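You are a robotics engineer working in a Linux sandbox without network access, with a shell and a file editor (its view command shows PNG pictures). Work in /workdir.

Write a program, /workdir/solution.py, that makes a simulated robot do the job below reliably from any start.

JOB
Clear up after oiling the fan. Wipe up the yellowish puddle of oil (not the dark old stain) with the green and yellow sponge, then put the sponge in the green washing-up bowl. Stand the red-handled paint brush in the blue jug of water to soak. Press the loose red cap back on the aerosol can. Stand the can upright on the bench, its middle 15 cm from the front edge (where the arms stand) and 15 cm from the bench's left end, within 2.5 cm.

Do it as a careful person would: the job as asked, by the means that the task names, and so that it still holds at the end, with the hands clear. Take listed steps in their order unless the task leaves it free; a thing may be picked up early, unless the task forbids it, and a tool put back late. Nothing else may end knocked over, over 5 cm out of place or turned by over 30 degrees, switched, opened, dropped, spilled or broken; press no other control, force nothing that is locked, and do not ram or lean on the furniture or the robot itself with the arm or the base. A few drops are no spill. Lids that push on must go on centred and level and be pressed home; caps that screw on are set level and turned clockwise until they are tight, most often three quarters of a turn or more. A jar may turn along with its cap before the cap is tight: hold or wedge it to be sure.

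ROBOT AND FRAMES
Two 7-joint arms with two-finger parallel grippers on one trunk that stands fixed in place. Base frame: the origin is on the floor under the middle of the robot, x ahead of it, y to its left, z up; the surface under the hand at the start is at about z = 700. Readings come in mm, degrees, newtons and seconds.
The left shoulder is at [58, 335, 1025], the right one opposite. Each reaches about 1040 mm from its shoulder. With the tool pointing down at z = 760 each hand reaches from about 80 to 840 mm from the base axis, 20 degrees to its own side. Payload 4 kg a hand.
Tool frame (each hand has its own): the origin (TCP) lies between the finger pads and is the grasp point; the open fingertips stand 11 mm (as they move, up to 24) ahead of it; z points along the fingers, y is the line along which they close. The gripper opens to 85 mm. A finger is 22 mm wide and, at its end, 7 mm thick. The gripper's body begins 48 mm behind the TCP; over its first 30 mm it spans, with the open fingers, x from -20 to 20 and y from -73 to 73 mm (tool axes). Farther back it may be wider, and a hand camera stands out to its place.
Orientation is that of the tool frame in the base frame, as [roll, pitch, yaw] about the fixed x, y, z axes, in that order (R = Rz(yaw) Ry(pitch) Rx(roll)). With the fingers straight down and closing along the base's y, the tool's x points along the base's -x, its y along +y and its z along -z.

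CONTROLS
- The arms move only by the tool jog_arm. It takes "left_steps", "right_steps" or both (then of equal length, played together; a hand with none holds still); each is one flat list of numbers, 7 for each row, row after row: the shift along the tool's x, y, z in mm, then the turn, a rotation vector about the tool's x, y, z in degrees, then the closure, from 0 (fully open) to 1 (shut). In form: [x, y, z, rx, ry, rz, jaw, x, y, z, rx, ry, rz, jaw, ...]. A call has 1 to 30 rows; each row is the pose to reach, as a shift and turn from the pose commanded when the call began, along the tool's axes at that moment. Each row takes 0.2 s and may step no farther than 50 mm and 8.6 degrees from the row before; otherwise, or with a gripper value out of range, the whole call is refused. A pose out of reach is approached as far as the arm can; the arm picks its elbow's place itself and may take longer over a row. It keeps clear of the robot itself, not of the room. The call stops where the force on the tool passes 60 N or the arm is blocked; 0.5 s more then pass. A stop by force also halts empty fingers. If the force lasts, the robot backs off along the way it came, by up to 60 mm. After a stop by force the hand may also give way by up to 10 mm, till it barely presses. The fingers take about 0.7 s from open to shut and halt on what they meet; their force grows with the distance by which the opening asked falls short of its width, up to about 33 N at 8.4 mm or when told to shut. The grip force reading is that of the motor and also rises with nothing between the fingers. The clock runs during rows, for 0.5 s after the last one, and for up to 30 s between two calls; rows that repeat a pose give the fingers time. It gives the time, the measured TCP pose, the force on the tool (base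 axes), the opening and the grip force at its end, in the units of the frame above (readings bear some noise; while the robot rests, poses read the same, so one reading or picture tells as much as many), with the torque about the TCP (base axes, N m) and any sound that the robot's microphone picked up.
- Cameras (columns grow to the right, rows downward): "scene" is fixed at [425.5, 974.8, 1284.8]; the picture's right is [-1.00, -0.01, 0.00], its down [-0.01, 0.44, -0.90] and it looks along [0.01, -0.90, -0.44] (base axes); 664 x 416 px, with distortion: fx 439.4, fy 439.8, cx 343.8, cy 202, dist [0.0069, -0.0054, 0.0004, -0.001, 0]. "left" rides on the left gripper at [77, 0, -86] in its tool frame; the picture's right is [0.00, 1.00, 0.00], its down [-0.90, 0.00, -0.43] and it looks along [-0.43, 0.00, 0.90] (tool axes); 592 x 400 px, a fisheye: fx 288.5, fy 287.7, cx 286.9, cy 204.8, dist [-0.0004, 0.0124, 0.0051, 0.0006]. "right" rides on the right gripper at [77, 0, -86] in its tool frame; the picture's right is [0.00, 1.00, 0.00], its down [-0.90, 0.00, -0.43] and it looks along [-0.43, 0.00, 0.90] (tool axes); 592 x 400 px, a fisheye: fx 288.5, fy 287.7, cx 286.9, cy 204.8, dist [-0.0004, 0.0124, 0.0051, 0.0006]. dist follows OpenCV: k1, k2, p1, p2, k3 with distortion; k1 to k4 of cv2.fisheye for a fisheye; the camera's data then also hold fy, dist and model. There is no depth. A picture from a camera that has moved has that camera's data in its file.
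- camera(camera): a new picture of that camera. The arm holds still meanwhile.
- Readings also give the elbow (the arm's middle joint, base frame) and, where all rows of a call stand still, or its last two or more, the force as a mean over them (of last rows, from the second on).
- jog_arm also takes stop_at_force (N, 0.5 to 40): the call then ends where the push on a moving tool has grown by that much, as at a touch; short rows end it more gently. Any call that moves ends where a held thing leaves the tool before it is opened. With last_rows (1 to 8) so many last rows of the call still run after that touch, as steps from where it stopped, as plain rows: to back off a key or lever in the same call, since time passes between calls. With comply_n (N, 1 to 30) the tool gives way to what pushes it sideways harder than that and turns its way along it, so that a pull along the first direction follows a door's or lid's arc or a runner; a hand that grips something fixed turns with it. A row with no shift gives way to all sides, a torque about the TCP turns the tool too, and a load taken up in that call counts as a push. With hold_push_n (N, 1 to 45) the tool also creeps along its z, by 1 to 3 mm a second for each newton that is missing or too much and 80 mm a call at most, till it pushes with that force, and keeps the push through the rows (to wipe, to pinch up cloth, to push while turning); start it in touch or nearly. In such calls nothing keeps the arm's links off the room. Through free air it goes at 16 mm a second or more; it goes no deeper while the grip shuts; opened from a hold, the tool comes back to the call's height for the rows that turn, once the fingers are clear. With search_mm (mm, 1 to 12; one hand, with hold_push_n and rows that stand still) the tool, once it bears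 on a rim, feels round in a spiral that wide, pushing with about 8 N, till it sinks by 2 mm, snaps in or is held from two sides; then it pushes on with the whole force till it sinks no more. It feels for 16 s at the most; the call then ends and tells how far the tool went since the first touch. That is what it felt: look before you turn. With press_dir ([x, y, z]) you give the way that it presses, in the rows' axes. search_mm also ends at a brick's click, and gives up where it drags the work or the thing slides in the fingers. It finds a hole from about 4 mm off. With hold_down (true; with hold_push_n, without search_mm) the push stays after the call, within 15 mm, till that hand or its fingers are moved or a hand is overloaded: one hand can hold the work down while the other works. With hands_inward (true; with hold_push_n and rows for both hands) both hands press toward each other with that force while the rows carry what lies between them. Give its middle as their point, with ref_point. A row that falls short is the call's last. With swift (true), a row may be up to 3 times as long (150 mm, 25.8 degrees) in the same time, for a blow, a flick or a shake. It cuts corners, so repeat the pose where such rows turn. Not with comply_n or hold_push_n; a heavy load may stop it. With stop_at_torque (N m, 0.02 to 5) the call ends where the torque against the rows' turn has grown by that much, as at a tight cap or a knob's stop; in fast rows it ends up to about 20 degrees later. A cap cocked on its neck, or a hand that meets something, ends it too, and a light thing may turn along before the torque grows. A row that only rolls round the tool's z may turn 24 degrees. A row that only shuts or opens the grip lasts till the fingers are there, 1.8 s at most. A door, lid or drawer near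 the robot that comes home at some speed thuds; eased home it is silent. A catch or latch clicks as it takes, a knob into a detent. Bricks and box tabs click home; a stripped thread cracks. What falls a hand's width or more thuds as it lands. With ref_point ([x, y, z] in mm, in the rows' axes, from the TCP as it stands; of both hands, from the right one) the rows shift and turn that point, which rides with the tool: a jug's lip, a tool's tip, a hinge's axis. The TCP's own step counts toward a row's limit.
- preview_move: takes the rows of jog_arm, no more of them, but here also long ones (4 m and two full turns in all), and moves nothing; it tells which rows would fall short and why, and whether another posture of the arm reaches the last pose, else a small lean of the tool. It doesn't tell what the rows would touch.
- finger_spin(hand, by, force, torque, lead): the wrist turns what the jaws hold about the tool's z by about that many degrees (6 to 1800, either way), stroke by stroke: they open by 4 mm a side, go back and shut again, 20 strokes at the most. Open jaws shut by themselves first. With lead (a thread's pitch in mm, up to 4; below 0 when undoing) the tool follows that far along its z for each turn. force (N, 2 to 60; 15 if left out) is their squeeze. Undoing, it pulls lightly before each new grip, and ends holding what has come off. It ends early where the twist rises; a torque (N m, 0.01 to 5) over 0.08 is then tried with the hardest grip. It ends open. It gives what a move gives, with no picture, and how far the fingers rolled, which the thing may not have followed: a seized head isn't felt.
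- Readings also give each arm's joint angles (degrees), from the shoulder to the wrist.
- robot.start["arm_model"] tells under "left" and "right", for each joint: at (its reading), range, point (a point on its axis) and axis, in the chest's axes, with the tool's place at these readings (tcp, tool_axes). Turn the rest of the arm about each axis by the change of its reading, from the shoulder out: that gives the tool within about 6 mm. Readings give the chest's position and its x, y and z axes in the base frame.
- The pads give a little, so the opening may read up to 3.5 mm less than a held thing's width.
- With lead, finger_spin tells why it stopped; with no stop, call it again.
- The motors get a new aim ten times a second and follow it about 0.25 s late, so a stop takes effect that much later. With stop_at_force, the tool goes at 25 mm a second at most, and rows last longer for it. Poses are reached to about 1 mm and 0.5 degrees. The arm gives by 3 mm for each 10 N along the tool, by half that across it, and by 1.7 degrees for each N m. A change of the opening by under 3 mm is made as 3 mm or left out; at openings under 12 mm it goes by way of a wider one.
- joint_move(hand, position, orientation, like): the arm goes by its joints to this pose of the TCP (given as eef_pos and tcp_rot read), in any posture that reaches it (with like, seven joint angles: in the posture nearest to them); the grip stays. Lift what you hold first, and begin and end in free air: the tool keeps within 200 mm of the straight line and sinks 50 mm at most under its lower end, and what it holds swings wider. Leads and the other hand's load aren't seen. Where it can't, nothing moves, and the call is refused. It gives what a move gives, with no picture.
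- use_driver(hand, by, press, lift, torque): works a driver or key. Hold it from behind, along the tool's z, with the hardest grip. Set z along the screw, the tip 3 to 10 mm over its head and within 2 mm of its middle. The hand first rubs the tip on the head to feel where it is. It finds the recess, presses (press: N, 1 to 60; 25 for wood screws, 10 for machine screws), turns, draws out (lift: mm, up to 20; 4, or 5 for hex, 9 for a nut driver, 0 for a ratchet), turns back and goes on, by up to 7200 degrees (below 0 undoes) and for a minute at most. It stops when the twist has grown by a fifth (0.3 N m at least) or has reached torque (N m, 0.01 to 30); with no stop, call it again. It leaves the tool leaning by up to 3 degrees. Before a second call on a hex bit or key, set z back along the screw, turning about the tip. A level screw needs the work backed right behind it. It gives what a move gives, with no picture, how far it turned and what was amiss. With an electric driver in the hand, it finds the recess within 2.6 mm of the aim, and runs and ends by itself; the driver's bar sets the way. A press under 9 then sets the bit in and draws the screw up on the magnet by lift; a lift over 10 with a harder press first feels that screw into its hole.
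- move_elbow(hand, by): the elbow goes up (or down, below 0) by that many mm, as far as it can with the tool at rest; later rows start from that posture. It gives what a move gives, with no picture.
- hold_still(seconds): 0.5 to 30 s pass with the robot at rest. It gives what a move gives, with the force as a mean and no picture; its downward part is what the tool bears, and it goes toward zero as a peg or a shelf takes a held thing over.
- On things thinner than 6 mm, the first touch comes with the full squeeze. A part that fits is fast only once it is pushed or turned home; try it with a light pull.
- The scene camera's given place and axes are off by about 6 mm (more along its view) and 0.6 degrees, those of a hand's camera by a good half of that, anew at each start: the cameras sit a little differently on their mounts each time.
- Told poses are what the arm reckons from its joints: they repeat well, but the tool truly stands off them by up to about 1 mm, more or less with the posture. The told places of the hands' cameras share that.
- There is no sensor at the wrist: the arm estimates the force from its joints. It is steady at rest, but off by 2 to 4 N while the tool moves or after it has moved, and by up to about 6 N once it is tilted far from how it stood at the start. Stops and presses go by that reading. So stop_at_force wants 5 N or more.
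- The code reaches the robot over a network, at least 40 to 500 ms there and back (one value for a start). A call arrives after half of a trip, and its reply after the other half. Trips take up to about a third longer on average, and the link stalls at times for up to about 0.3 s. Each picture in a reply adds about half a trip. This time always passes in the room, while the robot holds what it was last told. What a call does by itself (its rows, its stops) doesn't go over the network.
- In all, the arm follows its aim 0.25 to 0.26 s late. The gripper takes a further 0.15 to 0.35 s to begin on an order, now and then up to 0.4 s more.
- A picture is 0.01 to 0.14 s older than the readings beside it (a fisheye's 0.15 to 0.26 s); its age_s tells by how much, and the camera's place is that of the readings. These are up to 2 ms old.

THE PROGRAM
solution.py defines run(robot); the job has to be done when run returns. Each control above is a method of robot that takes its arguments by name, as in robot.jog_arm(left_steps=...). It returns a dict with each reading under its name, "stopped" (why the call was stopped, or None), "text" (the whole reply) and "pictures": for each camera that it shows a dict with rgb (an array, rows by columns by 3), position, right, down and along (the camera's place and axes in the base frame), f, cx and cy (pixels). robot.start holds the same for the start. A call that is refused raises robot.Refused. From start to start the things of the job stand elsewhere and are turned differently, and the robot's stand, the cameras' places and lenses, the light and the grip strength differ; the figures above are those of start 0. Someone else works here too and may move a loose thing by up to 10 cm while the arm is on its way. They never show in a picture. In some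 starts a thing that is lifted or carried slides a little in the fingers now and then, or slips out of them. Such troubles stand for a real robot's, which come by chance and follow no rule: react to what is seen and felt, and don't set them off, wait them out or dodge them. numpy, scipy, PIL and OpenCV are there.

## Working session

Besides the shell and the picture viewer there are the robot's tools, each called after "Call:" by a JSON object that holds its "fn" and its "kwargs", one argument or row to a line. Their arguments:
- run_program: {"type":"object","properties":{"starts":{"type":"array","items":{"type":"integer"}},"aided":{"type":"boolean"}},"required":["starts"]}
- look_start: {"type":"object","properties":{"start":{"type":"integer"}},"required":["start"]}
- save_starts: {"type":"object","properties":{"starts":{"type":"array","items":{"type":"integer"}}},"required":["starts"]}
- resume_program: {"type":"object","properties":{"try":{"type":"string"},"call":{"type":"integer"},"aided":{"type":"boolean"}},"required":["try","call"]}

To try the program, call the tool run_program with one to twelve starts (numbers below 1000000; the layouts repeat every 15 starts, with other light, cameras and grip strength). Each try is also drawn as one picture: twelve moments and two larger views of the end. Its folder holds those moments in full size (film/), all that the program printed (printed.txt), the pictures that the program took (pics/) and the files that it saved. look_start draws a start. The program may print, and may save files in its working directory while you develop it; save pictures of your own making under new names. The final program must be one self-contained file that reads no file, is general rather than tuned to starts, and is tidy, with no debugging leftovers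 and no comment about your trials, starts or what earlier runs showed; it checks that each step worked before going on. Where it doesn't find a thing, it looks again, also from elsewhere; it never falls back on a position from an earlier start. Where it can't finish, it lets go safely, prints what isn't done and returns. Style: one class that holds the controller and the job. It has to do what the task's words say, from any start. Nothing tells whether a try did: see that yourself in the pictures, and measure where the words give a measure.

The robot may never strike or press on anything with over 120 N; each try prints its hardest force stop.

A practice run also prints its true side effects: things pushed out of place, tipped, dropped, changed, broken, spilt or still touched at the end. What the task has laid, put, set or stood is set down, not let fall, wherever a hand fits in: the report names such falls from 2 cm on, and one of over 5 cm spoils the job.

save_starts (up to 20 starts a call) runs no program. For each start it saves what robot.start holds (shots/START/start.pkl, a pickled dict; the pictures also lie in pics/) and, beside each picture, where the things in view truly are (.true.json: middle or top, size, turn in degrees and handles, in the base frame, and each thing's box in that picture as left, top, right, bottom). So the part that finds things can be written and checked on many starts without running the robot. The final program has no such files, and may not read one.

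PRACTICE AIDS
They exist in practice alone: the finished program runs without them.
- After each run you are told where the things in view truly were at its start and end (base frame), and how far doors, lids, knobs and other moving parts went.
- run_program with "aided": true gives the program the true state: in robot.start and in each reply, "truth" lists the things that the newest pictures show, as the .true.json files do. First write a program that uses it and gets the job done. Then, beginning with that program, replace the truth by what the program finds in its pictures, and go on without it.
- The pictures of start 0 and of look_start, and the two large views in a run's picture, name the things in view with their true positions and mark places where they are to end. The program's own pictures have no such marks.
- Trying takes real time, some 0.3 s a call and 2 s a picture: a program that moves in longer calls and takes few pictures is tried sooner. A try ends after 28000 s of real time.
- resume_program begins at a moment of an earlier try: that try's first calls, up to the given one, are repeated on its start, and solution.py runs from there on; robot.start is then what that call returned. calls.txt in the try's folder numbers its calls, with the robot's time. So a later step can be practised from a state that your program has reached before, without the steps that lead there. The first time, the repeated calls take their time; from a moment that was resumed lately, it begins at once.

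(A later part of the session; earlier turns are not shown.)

View /workdir/dev/m1.png

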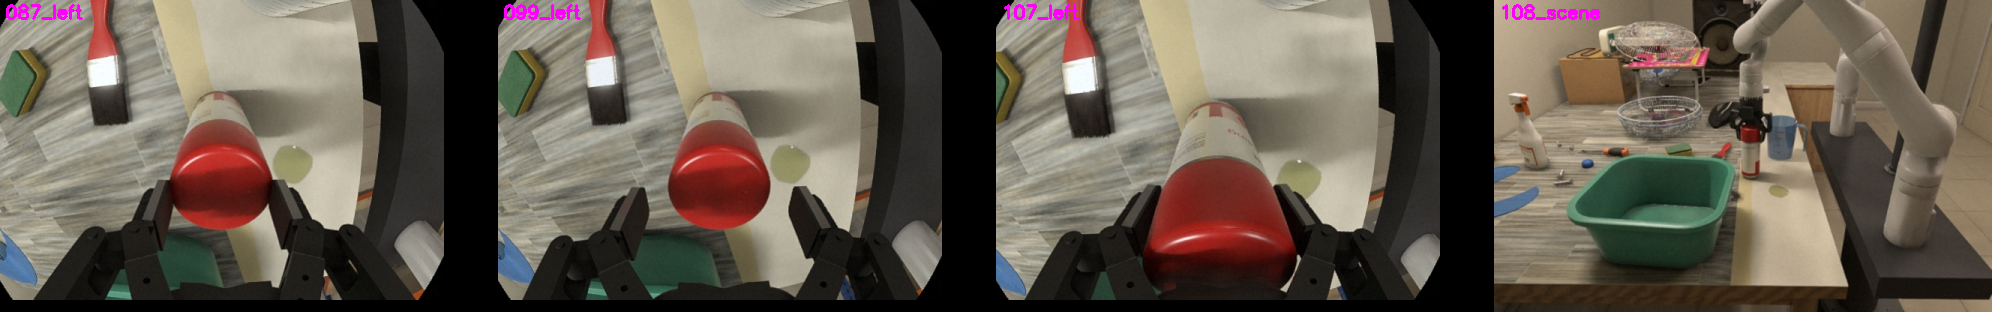

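```bash
cd /workdir && cat dev/p0_head.py
```

```text
"""Clear the bench after oiling the fan.

Lengths are in mm and angles in degrees, in the robot's base frame.
A hand's pose is [x, y, z, heading, lean_x, lean_y]: the heading is the side on
which its camera sits, the lean is the way in which its fingers tilt from
straight down. A thing's frame is a 4 x 4 matrix at the middle of its foot.
"""
import itertools
from types import SimpleNamespace

import cv2
import numpy as np
from scipy.optimize import least_squares, minimize
from scipy.spatial.transform import Rotation

HANDS = ("left", "right")
SIDE = {"left": 1, "right": -1}
BENCH_Z = 700.0
WORK_AREA = (150.0, 1060.0, -700.0, 560.0)  # x from, x to, y from, y to
FULL_OPENING = 85.0
CAN_HEIGHT = 162.0
CAP_HEIGHT = 46.0
CAPPED_HEIGHT = 169.0
JUG_HEIGHT = 145.0
EDGE_DISTANCE = 150.0

# Each thing is a few upright rounded boxes: colour, middle along the thing,
# half length, half width, corner radius, bottom, top, inset at the bottom.
SHAPES = {
    "sponge": [("sponge", 0, 45, 30, 7, 0, 32, 0)],
    "bowl": [("teal", 0, 168, 148, 78, 0, 140, 28), ("teal", 0, 180, 160, 90, 135, 150, 0)],
    "brush": [("red", -80, 30, 14, 13, 3, 13, 0), ("red", -35, 22, 10.5, 2, 3, 13, 0),
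              ("red", -8, 10, 16, 5, 3, 13, 0), ("red", 8, 8, 22, 3, 3, 13, 0),
              (None, 35, 20, 25, 2, 0, 17, 0), ("dark", 82, 28, 25, 2, 1, 16, 0)],
    "jug": [("blue", 0, 58, 58, 58, 0, JUG_HEIGHT, 11), ("blue", 75, 19, 9, 3, 122, 138, 0),
            ("blue", 87, 7, 9, 5, 40, 130, 0), ("blue", -58, 22, 18, 18, 110, JUG_HEIGHT, 14)],
    "cap": [("red", 0, 33, 33, 33, 0, CAP_HEIGHT, 0)],
    "can": [(None, 0, 33, 33, 33, 0, CAN_HEIGHT, 0)],
    "capped can": [(None, 0, 33, 33, 33, 0, CAPPED_HEIGHT, 0),
                   ("red", 0, 33, 33, 33, CAPPED_HEIGHT - CAP_HEIGHT, CAPPED_HEIGHT, 0)],
}


class BenchClearer:
    """The robot's controller, its perception and the job."""

    def __init__(self, robot):
        self.robot = robot
        self.state = robot.start
        self.opening = {hand: FULL_OPENING for hand in HANDS}
        self.mount = {hand: np.zeros(6) for hand in HANDS}
        self.white = {hand: self.bench_colour(robot.start["pictures"][hand]) for hand in HANDS}
        self.things = {}
        self.load = {hand: None for hand in HANDS}

    # ------------------------------------------------------------- geometry

    @staticmethod
    def frame(x, y, yaw=0.0, z=BENCH_Z):
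        frame = np.eye(4)
        cos, sin = np.cos(np.radians(yaw)), np.sin(np.radians(yaw))
        frame[:2, :2] = [[cos, -sin], [sin, cos]]
        frame[:3, 3] = x, y, z
        return frame

    @staticmethod
    def turn(axis, angle):
        frame = np.eye(4)
        frame[:3, :3] = Rotation.from_euler(axis, angle, degrees=True).as_matrix()
        return frame

    @staticmethod
    def shift(x=0.0, y=0.0, z=0.0):
        frame = np.eye(4)
        frame[:3, 3] = x, y, z
        return frame

    @staticmethod
    def yaw_of(frame):
        return np.degrees(np.arctan2(frame[1, 0], frame[0, 0]))

    @staticmethod
    def way(angle):
        return np.array([np.cos(np.radians(angle)), np.sin(np.radians(angle))])

    @staticmethod
    def carry(frame, points):
        return points @ frame[:3, :3].T + frame[:3, 3]

    def tool_frame(self, pose):
        frame = self.frame(pose[0], pose[1], pose[3], pose[2])
        swing = Rotation.from_rotvec([pose[5], -pose[4], 0], degrees=True).as_matrix()
        frame[:3, :3] = swing @ frame[:3, :3] @ np.diag([1.0, -1.0, -1.0])
        return frame

    def pose_of(self, frame, near):
        """The pose of a tool frame, with its heading within half a turn of near."""
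        along = frame[:3, 2]
        across = np.hypot(along[0], along[1]) + 1e-12
        lean = along[:2] / across * np.degrees(np.arctan2(across, -along[2]))
        upright = Rotation.from_rotvec([-lean[1], lean[0], 0], degrees=True).as_matrix()
        heading = self.yaw_of(upright @ frame[:3, :3])
        return np.array([*frame[:3, 3], (heading - near + 180) % 360 - 180 + near, *lean])

    @staticmethod
    def outline(part, levels=2):
        """Points round a part of a thing, in the thing's frame."""
        _, middle, length, width, radius, bottom, top, inset = part
        angles = np.radians(np.arange(5, 360, 10) if radius > 15 else np.arange(15, 360, 30))
        ring = np.stack([np.cos(angles), np.sin(angles)], 1)
        corners = np.sign(ring) * [length - radius, width - radius] + [middle, 0]
        return np.vstack([
            np.column_stack([corners + ring * (radius - inset * (1 - share)),
                             np.full(len(ring), bottom + share * (top - bottom))])
            for share in np.linspace(0, 1, levels)])

    @staticmethod
    def tip_ahead(opening):
        """How far the fingertips stand ahead of the TCP."""
        return 57 * np.sqrt(1 - (opening / 114 - 0.087) ** 2) - 31.9

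    def gripper_blocks(self, opening):
        """The corners of the convex pieces of the fingers and the palm, in the tool frame."""
        tip, half = self.tip_ahead(opening), opening / 2
        cuts = [(tip, 11, half, half + 8), (tip - 38, 11, half, half + 12),
                (tip - 50, 19, half - 3, half + 31), (-80, 20, 0, 70)]
        blocks = [[[x * cut[1], side * y, cut[0]] for cut in pair for x in (1, -1) for y in cut[2:]]
                  for side in (1, -1) for pair in zip(cuts, cuts[1:])]
        blocks.append([[x, y, z] for x in (-38, 38) for y in (-30, 30) for z in (-66, -90)])
        return np.array(blocks, float)
```

```bash
cd /workdir && cat dev/p1_vision.py
```

```text
    # -------------------------------------------------------------- pictures

    def aim_view(self, picture, mount):
        """A picture's camera, with the error of its mount taken out."""
        told = np.array([picture["right"], picture["down"], picture["along"]], float)
        axes = Rotation.from_rotvec(mount[3:], degrees=True).as_matrix() @ told
        return SimpleNamespace(
            picture=picture, position=picture["position"] + mount[:3] @ told, axes=axes,
            focal=np.array([picture["f"], picture["fy"]]),
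            centre=np.array([picture["cx"], picture["cy"]]), dist=np.array(picture["dist"]))

    @staticmethod
    def project(view, points):
        local = (points - view.position) @ view.axes.T
        across = np.hypot(local[..., 0], local[..., 1]) + 1e-9
        angle = np.minimum(np.arctan2(across, local[..., 2]), 1.7)
        radius = angle * np.polyval([*view.dist[::-1], 1.0], angle ** 2)
        return view.centre + view.focal * local[..., :2] * (radius / across)[..., None]

    @staticmethod
    def cast(view, pixels, z):
        """Where the rays through these pixels meet the height z."""
        flat = (pixels - view.centre) / view.focal
        radius = np.hypot(flat[..., 0], flat[..., 1]) + 1e-9
        angle = radius
        for _ in range(6):
            angle = radius / np.polyval([*view.dist[::-1], 1.0], angle ** 2)
        rays = np.concatenate([flat * (np.sin(angle) / radius)[..., None],
                               np.cos(angle)[..., None]], -1) @ view.axes
        reach = (z - view.position[2]) / np.minimum(rays[..., 2], -1e-3)
        return view.position + rays * reach[..., None]

    def from_above(self, view, image, area, step, z=BENCH_Z):
        """An image redrawn as a plan of the height z: rows run along x, columns along y."""
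        x, y = np.meshgrid(np.arange(area[0], area[1], step), np.arange(area[2], area[3], step),
                           indexing="ij")
        pixels = self.project(view, np.dstack([x, y, np.full(x.shape, z)])).astype(np.float32)
        return cv2.remap(image, pixels[..., 0], pixels[..., 1], cv2.INTER_LINEAR)

    def bench_colour(self, picture):
        """The colour of the pale surface under the hands, which serves as white."""
        view = self.aim_view(picture, np.zeros(6))
        x, y = view.position[:2]
        plan = self.from_above(view, picture["rgb"], (x - 60, x + 160, y - 200, y + 200), 4)
        pixels = plan.reshape(-1, 3).astype(np.float32)
        low, high = np.percentile(pixels.sum(1), [60, 90])
        return np.median(pixels[(pixels.sum(1) >= low) & (pixels.sum(1) <= high)], 0)

    def make_view(self, hand, picture, tool, opening):
        """A picture with its colour maps and a mask of what the gripper leaves free."""
        view = self.aim_view(picture, self.mount[hand])
        view.hand, view.tool, view.opening = hand, tool, opening
        view.rgb = cv2.GaussianBlur(picture["rgb"].astype(np.float32), (0, 0), 0.8) / self.white[hand]
        hue, saturation, value = cv2.split(cv2.cvtColor(view.rgb, cv2.COLOR_RGB2HSV))
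        view.grey = view.rgb.mean(2)

        def tint(middle, width, least):
            near = np.clip((width - np.abs((hue - middle + 180) % 360 - 180)) / 6 + 0.5, 0, 1)
            strong = np.clip((saturation - least) / (0.6 * least) + 0.5, 0, 1)
            return near * strong * np.clip((value - 0.08) / 0.08, 0, 1)

        view.maps = {
            "red": tint(358, 16, 0.3) * np.clip((value - 0.25) / 0.1, 0, 1),
            "sponge": np.maximum(tint(115, 40, 0.2), tint(58, 20, 0.42)),
            "teal": tint(172, 15, 0.2), "blue": tint(214, 20, 0.16),
            "dark": np.clip((0.42 - value) / 0.14 + 0.5, 0, 1)}
        rows, columns = np.indices(hue.shape)
        free = np.hypot(columns - view.centre[0], rows - view.centre[1]) < 1.08 * view.focal[0]
        free = free.astype(np.uint8)
        for block in self.gripper_blocks(opening):
            corners = self.project(view, self.carry(tool, block)).astype(np.int32)
            cv2.fillConvexPoly(free, cv2.convexHull(corners), 0)
        view.free = cv2.erode(free, np.ones((9, 9), np.uint8)).astype(np.float32)
        return view

    def look(self, hand):
        picture = self.robot.camera(camera=hand)["pictures"][hand]
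        return self.make_view(hand, picture, self.tool(hand), self.state[hand + "_opening"])

    def match_bench(self, first, second):
        """Pixels in two views that show the same spots of the bench's grain."""
        step, plans, shared = 1.5, [], 1
        for view in (first, second):
            plan = self.from_above(view, view.grey, WORK_AREA, step)
            plan = cv2.GaussianBlur(plan, (0, 0), 1.2) / (cv2.GaussianBlur(plan, (0, 0), 10) + 0.05)
            plans.append(np.clip(128 + 400 * (plan - 0.94), 0, 255).astype(np.uint8))
            shared = shared * (self.from_above(view, view.free, WORK_AREA, step) > 0.99)
        shared = cv2.erode(shared.astype(np.uint8), np.ones((21, 21), np.uint8))
        spots = cv2.goodFeaturesToTrack(plans[0], 600, 0.002, 10, mask=shared, blockSize=9)
        if spots is None:
            return np.zeros((0, 2)), np.zeros((0, 2))
        there = cv2.calcOpticalFlowPyrLK(*plans, spots, None, winSize=(25, 25), maxLevel=2)[0]
        back = cv2.calcOpticalFlowPyrLK(*plans[::-1], there, None, winSize=(25, 25), maxLevel=2)[0]
        good = (np.linalg.norm(back - spots, axis=2) < 0.5) & (np.linalg.norm(there - spots, axis=2) < 16)
        pixels = []
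        for view, found in ((first, spots[good]), (second, there[good])):
            places = found[:, ::-1] * step + WORK_AREA[::2]
            pixels.append(self.project(view, np.column_stack([places, np.full(len(places), BENCH_Z)])))
        return pixels

    def calibrate(self, hand, views):
        """Find how a camera sits on its mount, so that all its views agree on the bench."""
        pairs = list(itertools.combinations(range(len(views)), 2))
        for scales in ((4.0, 1.5), (1.0, 0.5)):
            matches = [self.match_bench(views[i], views[j]) for i, j in pairs]

            def misfit(mount):
                aimed = [self.aim_view(view.picture, mount) for view in views]
                gaps = [self.cast(aimed[i], a, BENCH_Z) - self.cast(aimed[j], b, BENCH_Z)
                        for (i, j), (a, b) in zip(pairs, matches)]
                return np.concatenate([np.vstack(gaps)[:, :2].ravel(), mount / [4, 4, 4, 0.4, 0.4, 0.4]])

            for scale in scales:
                self.mount[hand] = least_squares(misfit, self.mount[hand], loss="cauchy", f_scale=scale).x
            views = [self.make_view(hand, view.picture, view.tool, view.opening) for view in views]
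        return views

    # -------------------------------------------------------- finding things

    def silhouettes(self, view, parts, frame):
        """For each colour of a thing: where it lies in the picture and its drawn shape there."""
        height, width = view.grey.shape
        for colour, outlines in parts.items():
            pixels = [self.project(view, self.carry(frame, points)) for points in outlines]
            left, top = np.maximum(np.vstack(pixels).min(0) - 8, 0).astype(int)
            right, bottom = np.minimum(np.vstack(pixels).max(0) + 9, [width, height]).astype(int)
            if right <= left or bottom <= top:
                continue
            canvas = np.zeros((3 * (bottom - top), 3 * (right - left)), np.uint8)
            for points in pixels:
                corners = np.round(((points - [left, top]) * 3 + 1) * 16).astype(np.int32)
                cv2.fillConvexPoly(canvas, cv2.convexHull(corners), 255, shift=4)
            shape = cv2.resize(canvas, (right - left, bottom - top), interpolation=cv2.INTER_AREA)
            yield colour, np.s_[top:bottom, left:right], shape.astype(np.float32) / 255

    def coloured_parts(self, name):
        parts = {}
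        for part in SHAPES[name]:
            if part[0]:
                parts.setdefault(part[0], []).append(self.outline(part))
        return parts

    def overlap(self, views, parts, frame):
        return sum(float((shape * view.free[box] * (view.maps[colour][box] - 0.5)).sum())
                   for view in views for colour, box, shape in self.silhouettes(view, parts, frame))

    def likeness(self, view, name, frame):
        """How well a view shows the thing there (up to 1); None if it is mostly out of sight."""
        parts = self.coloured_parts(name)
        points = self.carry(frame, np.vstack([p for outlines in parts.values() for p in outlines]))
        if self.in_sight(view, points).mean() < 0.45:
            return None
        scores = []
        for colour, box, shape in self.silhouettes(view, parts, frame):
            band = cv2.dilate(shape, np.ones((13, 13))) - cv2.dilate(shape, np.ones((5, 5)))
            inside, outside = shape * view.free[box], band * view.free[box]
            if inside.sum() > 20:
                scores.append((inside * view.maps[colour][box]).sum() / inside.sum()
                              - (outside * view.maps[colour][box]).sum() / (outside.sum() + 1))
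        return float(np.mean(scores)) if scores else None

    def in_sight(self, view, points):
        pixels = self.project(view, points).astype(np.float32)[None]
        return cv2.remap(view.free, pixels[..., 0], pixels[..., 1], cv2.INTER_NEAREST)[0]

    def fit(self, name, views, frame_for, start, steps):
        """Vary a few numbers until the thing's shape covers its colours in the views."""
        parts = self.coloured_parts(name)
        best = np.array(start, float)
        for share in (1.0, 0.3):
            simplex = np.vstack([best, best + np.diag(steps) * share])
            best = minimize(lambda values: -self.overlap(views, parts, frame_for(*values)), best,
                            method="Nelder-Mead",
                            options={"initial_simplex": simplex, "xatol": 0.1, "fatol": 1.0}).x
        return best

    def guesses(self, name, views):
        """Rough places for a thing, one for each patch of its main colour."""
        colour, outlines = next(iter(self.coloured_parts(name).items()))
        points = np.vstack(outlines)
        z = BENCH_Z + points[:, 2].mean()
        least, places = 0.15 * np.ptp(points[:, 0]) * np.ptp(points[:, 1]), []
        for view in views:
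            plan = self.from_above(view, view.maps[colour] * view.free, WORK_AREA, 3, z) > 0.5
            plan = cv2.morphologyEx(plan.astype(np.uint8), cv2.MORPH_OPEN, np.ones((3, 3)))
            _, _, stats, middles = cv2.connectedComponentsWithStats(plan)
            for area, middle in zip(9 * stats[1:, 4], 3 * middles[1:, ::-1] + WORK_AREA[::2]):
                if area > least and all(np.hypot(*(middle - other)) > 25 for other in places):
                    places.append(middle)
        return places, points[:, 0].mean()

    def spot(self, name, views):
        """The frame of a thing as the views show it, or None."""
        if name == "can":
            return self.spot_can(views)
        parts = self.coloured_parts(name)
        places, offset = self.guesses(name, views)
        yaws = {"cap": [0], "capped can": [0], "brush": range(0, 360, 15),
                "jug": range(0, 360, 15)}.get(name, range(0, 180, 15))
        best, best_score = None, 0.45
        for place in places:
            values = [*place, 0]
            for back in (offset, 0):
                tries = [[*(values[:2] - back * self.way(yaw)), yaw] for yaw in yaws] + [values]
                values = max(tries, key=lambda v: self.overlap(views, parts, self.frame(*v)))
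                if self.overlap(views, parts, self.frame(*values)) > 0 or back:
                    values = self.fit(name, views, self.frame, values, [10, 10, 8])
            frame = self.frame(*values)
            scores = [s for s in (self.likeness(view, name, frame) for view in views) if s is not None]
            if scores and (max(scores) + np.mean(scores)) / 2 > best_score:
                best, best_score = frame, (max(scores) + np.mean(scores)) / 2
        self.last_score = best_score
        return best

    @staticmethod
    def ring(inner, outer, step):
        """A filter that takes the mean over a ring."""
        span = np.arange(-int(outer / step) - 1, int(outer / step) + 2) * step
        radius = np.hypot(*np.meshgrid(span, span))
        weights = np.clip(np.minimum(radius - inner, outer - radius) / step + 0.5, 0, 1)
        return (weights / weights.sum()).astype(np.float32)

    def spot_can(self, views):
        """The bare can: a white nozzle on a darker dome, over a red foot."""
        step, total, count, foot = 2.0, 0, 0, 0
        for view in views:
            plan = self.from_above(view, view.grey, WORK_AREA, step, BENCH_Z + CAN_HEIGHT - 4)
            seen = self.from_above(view, view.free, WORK_AREA, step, BENCH_Z + CAN_HEIGHT - 4) > 0.99
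            around = cv2.filter2D(plan, -1, self.ring(10, 20, step))
            nozzle = (cv2.filter2D(plan, -1, self.ring(-step, 6, step)) - around) / (around + 0.4)
            total = total + seen * np.clip(cv2.dilate(nozzle, np.ones((3, 3))), -0.1, 0.4)
            count = count + seen
            red = self.from_above(view, view.maps["red"], WORK_AREA, step, BENCH_Z + 6)
            foot = np.maximum(foot, cv2.filter2D(red, -1, self.ring(27, 35, step)))
        score = cv2.GaussianBlur(total / (count + 0.5) + 0.5 * np.minimum(foot, 0.25), (0, 0), 1)
        peak = np.unravel_index(score.argmax(), score.shape)
        self.last_score = score.max(); self.dbg = score
        if score.max() < 0.25:
            return None
        return self.frame(*(np.array(peak) * step + WORK_AREA[::2]))

    def nozzle_from_above(self, view, frame):
        """The can's exact frame from a view close over its nozzle, or None."""
        step, (x, y) = 0.25, frame[:2, 3]
        area = (x - 32, x + 32, y - 32, y + 32)
        plan = self.from_above(view, view.grey, area, step, BENCH_Z + CAN_HEIGHT - 1)
        score = (cv2.filter2D(plan, -1, self.ring(4.5, 7.3, step))
                 - cv2.filter2D(plan, -1, self.ring(7.7, 10, step)))[48:-48, 48:-48]
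        peak = np.array(np.unravel_index(score.argmax(), score.shape)) + 48
        self.last_score = score.max()
        return self.frame(*(peak * step + area[::2])) if score.max() > 0.25 else None

    def oil_plan(self, view, area, step):
        """How yellow the pale top is, seen from above, and where that can be told."""
        red, green, blue = cv2.split(cv2.GaussianBlur(self.from_above(view, view.rgb, area, step),
                                                      (0, 0), 2 / step))
        yellow = (green - blue) / (green + 0.02)
        usable = ((self.from_above(view, view.free, area, step) > 0.99) & (green > 0.45)
                  & (np.abs(red - green) < 0.07 * green) & (yellow < 0.36))
        return yellow, usable, (red - green) / (green + 0.02)

    def spot_puddle(self, views):
        """Points of the largest yellowish patch that has bare top all round it, or None."""
        step, best = 2.0, None
        for view in views:
            yellow, usable, redder = self.oil_plan(view, WORK_AREA, step)
            oily = (usable & (yellow > 0.1) & (redder < 0.012)).astype(np.uint8)
            count, labels = cv2.connectedComponents(cv2.morphologyEx(oily, cv2.MORPH_OPEN, np.ones((5, 5))))
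            for label in range(1, count):
                patch = (labels == label).astype(np.uint8)
                band = cv2.dilate(patch, np.ones((19, 19))) > cv2.dilate(patch, np.ones((9, 9)))
                points = np.argwhere(patch) * step + WORK_AREA[::2]
                if (len(points) > 100 and np.ptp(points, axis=0).max() < 220
                        and (usable & (np.abs(yellow) < 0.06))[band].mean() > 0.6
                        and (best is None or len(points) > len(best))):
                    best = points
        return best
```

```bash
cd /workdir && cat dev/p2_motion.py dev/tail.py
```

```text
    # ---------------------------------------------------------------- moving

    def tool(self, hand):
        frame = self.shift(*self.state[hand + "_eef_pos"])
        frame[:3, :3] = Rotation.from_euler("xyz", self.state[hand + "_tcp_rot"], degrees=True).as_matrix()
        return frame

    def pose(self, hand):
        return self.pose_of(self.tool(hand), -SIDE[hand] * self.state[hand + "_joint angles"][6])

    def rows(self, hand, poses):
        back, rows = np.linalg.inv(self.tool(hand)), []
        for pose in poses:
            step = back @ self.tool_frame(pose)
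            rows += [*step[:3, 3], *Rotation.from_matrix(step[:3, :3]).as_rotvec(degrees=True),
                     1 - self.opening[hand] / FULL_OPENING]
        return {hand + "_steps": [round(float(value), 3) for value in rows]}

    def jog(self, hand, poses, **options):
        """Play poses as the rows of one call. Tells whether a guarded move touched something."""
        self.state = self.robot.jog_arm(**self.rows(hand, poses), **options)
        stopped = self.state["stopped"]
        if stopped and not options:
            raise RuntimeError(f"the {hand} hand was stopped: {stopped}")
        return bool(stopped)

    def move(self, hand, goal, speed=140.0, **options):
        """Go straight to a pose, easing in and out."""
        while True:
            start = self.pose(hand)
            gap = goal - start
            count = max(np.linalg.norm(gap[:3]) / (0.2 * speed), (abs(gap[3]) + np.hypot(*gap[4:])) / 5.2, 2)
            legs = int(np.ceil(count / 30))
            shares = np.linspace(0, 1, int(np.ceil(count / legs)) + 1)[1:]
            if not options:
                shares = shares * shares * (3 - 2 * shares)
            if self.jog(hand, start + np.outer(shares / legs, gap), **options):
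                return True
            miss = self.pose(hand) - start - gap / legs
            if not options and np.abs(miss).max() > 20:
                raise RuntimeError(f"the {hand} hand fell short of its aim")
            if legs == 1:
                return False

    def set_fingers(self, hand, opening):
        self.opening[hand] = opening
        self.jog(hand, [self.pose(hand)] * 4)
        return self.state[hand + "_opening"]

    def can_follow(self, hand, waypoints):
        poses, last = [], self.pose(hand)
        for pose in waypoints:
            count = int((abs(pose[3] - last[3]) + np.hypot(*(pose[4:] - last[4:]))) // 40) + 1
            poses += list(np.linspace(last, pose, count + 1)[1:])
            last = pose
        try:
            return "fall short" not in self.robot.preview_move(**self.rows(hand, poses))["text"]
        except self.robot.Refused:
            return False

    def arm(self, hand):
        """The shoulder's place, and the lengths of upper arm, forearm and hand."""
        model = self.robot.start["arm_model"][hand]
        joints = np.array([*model["point"][1::2], model["tcp"]])
        return joints[0] + self.robot.start["chest position"], np.linalg.norm(np.diff(joints, axis=0), axis=1)

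    def strain(self, hand, tool):
        """How awkward a tool frame is for the arm: 0 is easy, infinity is out of reach."""
        shoulder, (upper, fore, length) = self.arm(hand)
        wrist = tool[:3, 3] - length * tool[:3, 2]
        span = np.linalg.norm(wrist - shoulder)
        if not 275 < span < upper + fore - 10 or abs(wrist[1]) > 700:
            return np.inf
        line = (wrist - shoulder) / span
        up = np.array([0, 0, 1]) - line[2] * line
        along = (upper ** 2 - fore ** 2 + span ** 2) / (2 * span)
        elbow = shoulder + along * line + np.sqrt(upper ** 2 - along ** 2) * up / np.linalg.norm(up)
        bend = np.degrees(np.arccos(np.clip((wrist - elbow) @ tool[:3, 2] / fore, -1, 1)))
        if bend > 112:
            return np.inf
        return (max(span - (upper + fore - 40), 0) / 6 + max(350 - span, 0) / 10
                + max(bend - 90, 0) / 3 + max(abs(wrist[1]) - 550, 0) / 15)

    def hand_points(self, hand, opening):
        """Points on the gripper, its camera, the wrist and what it holds, in the tool frame."""
        blocks = self.gripper_blocks(opening)
        points = [blocks.reshape(-1, 3), (blocks[:, :4] + blocks[:, 4:]).reshape(-1, 3) / 2,
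                  list(itertools.product((60, 82, 100), (-22, 0, 22), (-76, -100, -122))),
                  list(itertools.product((-78,), (-45, 0, 45), (-145, -180))),
                  [[*self.way(angle) * (42 if z > -150 else 49), z]
                   for angle in range(0, 360, 30) for z in range(-90, -360, -22)]]
        if self.load[hand]:
            name, hold = self.load[hand]
            points += [self.carry(hold, self.outline(part, 3)[::2]) for part in SHAPES[name]]
        return np.vstack(points)

    def room(self, points, skip=(), inside=None):
        """The least distance from these points to the things on the bench."""
        least = 200.0
        for name, frame in self.things.items():
            if name in skip:
                continue
            local = (points - frame[:3, 3]) @ frame[:3, :3]
            for _, middle, length, width, radius, bottom, top, inset in SHAPES[name][:1 if name == inside else None]:
                beyond = np.abs(local[:, :2] - [middle, 0]) - [length - radius, width - radius]
                side = (np.linalg.norm(np.maximum(beyond, 0), axis=1) + np.minimum(beyond.max(1), 0) - radius
                        + inset * np.clip((top - local[:, 2]) / (top - bottom), 0, 1))
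                above = np.maximum(bottom - local[:, 2], local[:, 2] - top)
                if name == inside:
                    side, above = -side - 3, local[:, 2] - SHAPES[name][-1][6]
                gap = np.hypot(np.maximum(side, 0), np.maximum(above, 0)) + np.minimum(np.maximum(side, above), 0)
                least = min(least, gap.min())
        return least

    def sweep(self, points, waypoints):
        """Where points of the hand pass on the way through these poses."""
        poses = [waypoints[0]]
        for first, second in zip(waypoints, waypoints[1:]):
            count = int(max(np.linalg.norm((second - first)[:3]) / 30, np.abs(second - first)[3:].max() / 10)) + 1
            poses += list(np.linspace(first, second, count + 1)[1:])
        return np.vstack([self.carry(self.tool_frame(pose), points) for pose in poses])

    def raised(self, hand, pose, z):
        """A pose lifted to the height z, and drawn in as far as the arm's length asks."""
        shoulder, (upper, fore, length) = self.arm(hand)
        pose = np.array([*pose[:2], max(pose[2], z), *pose[3:]])
        arm = pose[:3] - length * self.tool_frame(pose)[:3, 2] - shoulder
        most = np.sqrt(max((upper + fore - 11) ** 2 - arm[2] ** 2, 1))
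        pose[:2] -= arm[:2] * max(1 - most / np.hypot(*arm[:2]), 0)
        return pose

    def route(self, hand, goal):
        """Waypoints to a pose: straight if it is near, else over the top of everything."""
        start, points = self.pose(hand), self.hand_points(hand, self.opening[hand])
        need = min(25, *(self.room(self.sweep(points, [pose])) - 6 for pose in (start, goal)))
        near = np.hypot(*(goal - start)[:2]) < 130 and np.abs(goal - start)[3:].max() < 35
        for z in [0] + list(range(900, 1200, 30)):
            top = [self.raised(hand, start, z), self.raised(hand, goal, z)] if z else [start, goal]
            if ((near and not z or self.sweep(points, top)[:, 2].min() > BENCH_Z + 185)
                    and self.room(self.sweep(points, [start, *top, goal])) > need):
                return [pose for pose, end in zip(top, (start, goal)) if np.abs(pose - end).max() > 1] + [goal]
        return None

    def go_to_best(self, hand, plans):
        """Go to the first pose of the cheapest plan that the arm can follow, and return that plan.

        A plan is a cost and a list of tool frames. None is returned if no plan will do.
        """
        heading, options = self.pose(hand)[3], []
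        for cost, frames in plans:
            first = self.pose_of(frames[0], -20 * SIDE[hand])
            cost += (max(self.strain(hand, frame) for frame in frames) + abs(first[3] - heading) / 45
                     + max(abs(first[3] + 20 * SIDE[hand]) - 130, 0) / 8)
            if np.isfinite(cost):
                options.append((cost, [self.pose_of(frame, first[3]) for frame in frames]))
        tried = []
        for _, poses in sorted(options, key=lambda option: option[0]):
            if len(tried) >= 20:
                break
            if any(np.abs(poses[0] - other).max() < 12 for other in tried):
                continue
            tried.append(poses[0])
            route = self.route(hand, poses[0])
            if route and self.can_follow(hand, route + poses[1:]):
                for pose in route:
                    self.move(hand, pose)
                return poses
        return None

    def hover_camera(self, hand, x, y, z, leans=(0, 15, 30, 45), headings=range(0, 360, 30)):
        """Bring a hand's camera to a place, looking down, and take a picture there."""
        plans, points = [], self.hand_points(hand, self.opening[hand])
        for heading, lean in itertools.product(headings, leans):
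            tool = self.frame(x, y, heading, z) @ self.turn("y", -lean) @ self.turn("x", 180) @ self.shift(-77, 0, 86)
            if self.room(self.carry(tool, points)) > 25:
                plans.append((abs(lean - leans[0]) / 8, [tool]))
        return self.look(hand) if self.go_to_best(hand, plans) else None

    def park(self, hand):
        """Take a hand up and out to its own side."""
        plans = [(0, [self.frame(400, SIDE[hand] * 430, heading, 1100) @ self.turn("x", 180)])
                 for heading in range(0, 360, 30)]
        if np.abs(self.pose(hand)[:3] - plans[0][1][0][:3, 3]).max() > 20 and not self.go_to_best(hand, plans):
            raise RuntimeError(f"the {hand} hand finds no way out")

    def take_turn(self, hand):
        self.park("left" if hand == "right" else "right")



class Traced(BenchClearer):
    def jog(self, hand, poses, **options):
        try:
            return super().jog(hand, poses, **options)
        finally:
            s = self.state
            extra = {k: v for k, v in s.items() if not k.startswith(('left_', 'right_', 'chest')) and 'joints allow' not in k and k not in ('text', 'pictures', 'truth', 'clock') and v is not None}
            print(f"#{self.robot.n} {s['clock']:.0f}s/{time.time() - T0:.0f} {hand[0]} {self.pose(hand).round(1).tolist()} F{s[hand + '_ft_force']} o{s[hand + '_opening']} g{s[hand + '_grasp_force']}", options or '', extra or '')

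    def look(self, hand):
        view = super().look(hand)
        self.robot.pics += 1
        print(f"#{self.robot.n} look {hand} pic{self.robot.pics}")
        with open('views.pkl', 'ab') as f:
            pickle.dump((self.robot.n, hand, view.picture, view.tool, view.opening, self.mount[hand], self.white[hand], dict(self.things), self.load[hand]), f)
        return view


class Counting:
    def __init__(self, robot):
        self._r, self.n, self.pics = robot, 0, 0

    def __getattr__(self, k):
        v = getattr(self._r, k)
        if k in ('start', 'Refused'):
            return v
        def call(**a):
            self.n += 1
            r = v(**a)
            if k == 'preview_move' and 'fall short' in r['text']: print('   preview:', r['text'][:170])
            return r
        return call


import time, pickle
T0 = time.time()


def run(robot):
    Traced(Counting(robot)).run()
```

```bash
cd /workdir && cat dev/x2.py; echo ------; cat dev/mock0.py dev/ld.py dev/mont.py; ls runs dev; nproc
```

```text
    # ------------------------------------------------------------------ job

    def survey(self):
        views = []
        tours = {"left": [(330, 280, 1170, -130), (520, -40, 1020, -70), (680, 60, 1180, 0)],
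                 "right": [(400, -330, 1170, 120), (520, -200, 1000, 60), (700, -170, 1150, 0)]}
        for hand in HANDS[::-1]:
            own = [self.look(hand)]
            for x, y, z, heading in tours[hand]:
                view = self.hover_camera(hand, x, y, z, (15, 0, 30), (heading,))
                if view: own.append(view)
            views += self.calibrate(hand, own)
            print('mount', hand, self.mount[hand].round(2), len(own))
            if hand == 'right': self.park(hand)
        for name in ("bowl", "jug", "can", "cap", "brush", "sponge"):
            self.things[name] = self.spot(name, views)
            self.report(name)
        self.puddle = self.spot_puddle(views)
        print('puddle', self.puddle.mean(0), len(self.puddle) * 4)

    def report(self, name, f=None):
        f = self.things[name] if f is None else f
        print('  ', name, f[:3, 3].round(1), round(self.yaw_of(f), 1), 'q', round(float(self.last_score), 2))

    def grips(self, hand, name, alongs, twists, pitches, rolls, width, opening, gap, price):
        """Plans to take a thing from the bench: hover, grip."""
        plans, points = [], self.hand_points(hand, opening)
        tips = np.vstack([self.gripper_blocks(w)[[0, 3], :4].reshape(-1, 3) for w in (width, opening)])
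        for along, twist, pitch, roll in itertools.product(alongs, twists, pitches, rolls):
            tool = (self.things[name] @ self.shift(along) @ self.turn("z", twist) @ self.turn("x", roll)
                    @ self.turn("y", -pitch) @ self.turn("x", 180) @ self.shift(z=10 - self.tip_ahead(width)))
            tool[2, 3] += BENCH_Z + gap - self.carry(tool, tips)[:, 2].min()
            cost = price(along, twist, pitch, roll)
            if np.isfinite(cost + self.strain(hand, tool)):
                hover = tool @ self.shift(z=-85)
                swept = np.vstack([self.carry(tool @ self.shift(z=-back), points) for back in (0, 28, 56, 85)])
                room = self.room(swept, skip=(name,))
                if room > 3:
                    plans.append((cost + max(25 - room, 0) / 2, [hover, tool]))
        return plans

    def pick(self, hand, name, opening, squeeze, plan):
        self.set_fingers(hand, opening)
        poses = self.go_to_best(hand, plan())
        if not poses: raise RuntimeError('no grip for ' + name)
        view = self.look(hand)
        old = self.things[name]
        new = self.frame(*self.fit(name, [view], self.frame, [*old[:2, 3], self.yaw_of(old)], [5, 5, 4]))
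        if name == 'cap': new[:3, :3] = old[:3, :3]
        self.last_score = self.likeness(view, name, new); self.report(name, new)
        hover, grip = [self.pose_of(new @ np.linalg.inv(old) @ self.tool_frame(p), p[3]) for p in poses]
        print('grip', grip.round(1))
        self.move(hand, hover)
        self.move(hand, grip + (hover - grip) * 0.5)
        self.move(hand, grip, 25, stop_at_force=12)
        self.set_fingers(hand, squeeze)
        hold = np.linalg.inv(self.tool(hand)) @ new
        self.load[hand] = (name, hold); del self.things[name]
        self.look(hand)
        self.move(hand, self.raised(hand, hover, hover[2]))
        self.look(hand)

    def run(self):
        self.survey()
        off = {213: 0, 124: 3, 188: 6}[round(self.robot.start['left_eef_pos'][1])]; print('OFF', off)
        # cap
        hand = 'left'; self.take_turn(hand)
        can = self.things['can']
        for h in (0, 0, -150):
            view = self.hover_camera(hand, *can[:2, 3], BENCH_Z + CAN_HEIGHT + 150, (0,), (h,))
            can = self.nozzle_from_above(view, can); self.report('can', can)
        self.things['can'] = can
        self.pick(hand, 'cap', 85, 60, lambda: self.grips(hand, 'cap', (0,), range(0, 360, 15), (0,), (0,), 66, 85, 14, lambda *a: 0))
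        hold = self.load[hand][1]; print(hold.round(2))
        plans = [(0, [self.frame(*(can[:2, 3] + [off, 0]), yaw, BENCH_Z + z) @ np.linalg.inv(hold) for z in (195, 120)]) for yaw in range(0, 360, 15)]
        up, down = self.go_to_best(hand, plans)
        self.look(hand); self.move(hand, up); print('down', down.round(1))
        self.move(hand, down + [0, 0, 25, 0, 0, 0], 25, stop_at_force=6)
        self.move(hand, down, 8, stop_at_force=6)
        self.look(hand)
        for f in (10, 20, 30, 40):
            self.jog(hand, [self.pose(hand)] * 6, hold_push_n=f)
        self.look(hand)
        self.set_fingers(hand, 85); self.load[hand] = None; self.look(hand)
        self.move(hand, up); self.look(hand)
        self.move(hand, down)
        self.move(hand, down - [0, 0, 50, 0, 0, 0], 8, stop_at_force=6)
        self.move(hand, self.pose(hand) + [0, 0, 5, 0, 0, 0])
        self.set_fingers(hand, 58); self.look(hand)
        self.move(hand, self.pose(hand) + [0, 0, 12, 0, 0, 0]); self.state = self.robot.hold_still(seconds=1); print(self.state['left_ft_force'])
        p = self.pose(hand); p[:2] = 370, 200
        self.move(hand, p, 60); self.look(hand)
        self.move(hand, p - [0, 0, 16, 0, 0, 0], 8, stop_at_force=7)
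        self.set_fingers(hand, 85); self.move(hand, self.raised(hand, p, 950)); self.look(hand)
------
import sys,pickle,json,copy,os; sys.path.insert(0,'/workdir')
import numpy as np
from scipy.spatial.transform import Rotation
import solution as S
NAMES={'sponge':'sponge','bowl':'washing up bowl','brush':'paint brush','jug':'measuring jug','can':'penetrating oil can','cap':'lid'}
class Refused(Exception): pass
class Mock:
    Refused=Refused
    def __init__(s,n):
        s.start=pickle.load(open(f'/workdir/shots/{n}/start.pkl','rb')); s.s={k:v for k,v in s.start.items() if k not in('pictures','arm_model')}
        s.T={t['name']:t for k in ('left','right','scene') for t in json.load(open(f'/workdir/shots/{n}/pics/000_{k}.true.json'))['things']}
        s.top=np.array(s.T['clear left end of the bench']['top']); s.T['lid']={'centre':s.top+[65,-150,0]}
        c=np.array(s.T['sponge']['corners']); d=c[2]-c[1]; d2=c[1]-c[0]; d=d if np.hypot(*d[:2])>np.hypot(*d2[:2]) else d2; s.T['sponge']['yaw']=np.degrees(np.arctan2(d[1],d[0]))
    def F(s,h):
        F=np.eye(4); F[:3,:3]=Rotation.from_euler('xyz',s.s[h+'_tcp_rot'],degrees=True).as_matrix(); F[:3,3]=s.s[h+'_eef_pos']; return F
    def jog_arm(s,**a):
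        s.s=dict(s.s)
        for h in('left','right'):
            if h+'_steps' in a:
                r=np.array(a[h+'_steps']).reshape(-1,7); assert 1<=len(r)<=30
                assert np.linalg.norm(np.diff(np.vstack([[0,0,0],r[:,:3]]),axis=0),axis=1).max()<=50
                R=Rotation.from_rotvec(np.vstack([[0,0,0],r[:,3:6]]),degrees=True); assert np.degrees((R[:-1].inv()*R[1:]).magnitude()).max()<=8.6
                F=s.F(h); D=np.eye(4); D[:3,:3]=R[-1].as_matrix(); D[:3,3]=r[-1,:3]; F=F@D
                s.s[h+'_eef_pos']=F[:3,3].tolist(); s.s[h+'_tcp_rot']=Rotation.from_matrix(F[:3,:3]).as_euler('xyz',degrees=True).tolist()
                q=list(s.s[h+'_joint angles']); F0=s.F(h)@np.linalg.inv(D)
                for row,Rr in zip(r,R[1:]):
                    D[:3,:3]=Rr.as_matrix(); q[6]=-S.SIDE[h]*B.pose_of(F0@D,-S.SIDE[h]*q[6])[3]
                s.s[h+'_joint angles']=q; s.s[h+'_opening']=85*(1-r[-1,6]); s.s['clock']+=0.2*len(r)+.7
        return s.s
    def preview_move(s,**a): return {'text':'ok'}
    def hold_still(s,**a): return s.s
    def camera(s,camera): return {'pictures':s.start['pictures']}
if __name__=='__main__':
    os.chdir('/tmp')
    m=Mock(int(sys.argv[1]))
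    class T(S.Traced):
        def calibrate(s,h,v): return v
        last_score=0
        def spot(s,n,v): t=m.T[NAMES[n]]; return s.frame(*t['centre'][:2],t.get('yaw',0))
        def spot_puddle(s,v): return np.array([m.top[:2]+[-127,-111]])
        def fit(s,n,v,f,st,steps): return st
        def likeness(s,*a): return 1
        def nozzle_from_above(s,v,f): return f
    B=T(S.Counting(m)); B.run()
import sys,pickle,json,time; sys.path.insert(0,'/workdir/dev')
from types import SimpleNamespace
exec(open('/workdir/dev/p0_head.py').read()+open('/workdir/dev/p1_vision.py').read()+open('/workdir/dev/p2_motion.py').read())
from mont import mont
np.set_printoptions(precision=2,suppress=True,linewidth=200)
def recs(run):
    out=[]
    with open(f'/workdir/runs/{run}/views.pkl','rb') as f:
        while True:
            try: out.append(pickle.load(f))
            except EOFError: return out
def new(s=0):
    return BenchClearer(SimpleNamespace(start=pickle.load(open(f'/workdir/shots/{s}/start.pkl','rb'))))
def view(b,r,own=True):
    if own: b.mount[r[1]]=r[5]
    b.white[r[1]]=r[6]
    v=b.make_view(r[1],r[2],r[3],r[4]); v.n=r[0]; return v
import sys, cv2, numpy as np
def mont(files, out, cols=3, scale=1.0, labels=None):
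    ims=[cv2.imread(f) if isinstance(f,str) else f for f in files]
    ims=[cv2.resize(i,None,fx=scale,fy=scale,interpolation=cv2.INTER_CUBIC if scale>1 else cv2.INTER_AREA) for i in ims]
    h=max(i.shape[0] for i in ims); w=max(i.shape[1] for i in ims)
    rows=(len(ims)+cols-1)//cols
    M=np.zeros((rows*h,cols*w,3),np.uint8)
    for k,i in enumerate(ims):
        r,c=divmod(k,cols); M[r*h:r*h+i.shape[0],c*w:c*w+i.shape[1]]=i
        if labels: cv2.putText(M,str(labels[k]),(c*w+5,r*h+18),0,0.6,(255,0,255),2)
    cv2.imwrite(out,M)
if __name__=='__main__':
    out=sys.argv[1]; cols=int(sys.argv[2]); sc=float(sys.argv[3]); fs=sys.argv[4:]
    mont(fs,out,cols,sc,labels=[f.split('/')[-1][:-4] if 'shots' not in f else f.split('/')[1] for f in fs])
dev:
geo.py
ld.py
m1.png
m2.png
m3.png
mock0.py
mont.py
p0_head.py
p1_vision.py
p2_motion.py
t1.py
t2.py
t3.py
t4.py
tab.py
tail.py
test_find.py
x1.py
x2.py

runs:
002_start0
003_start0
004_start0
004_start1
004_start4
005_start0
2
```

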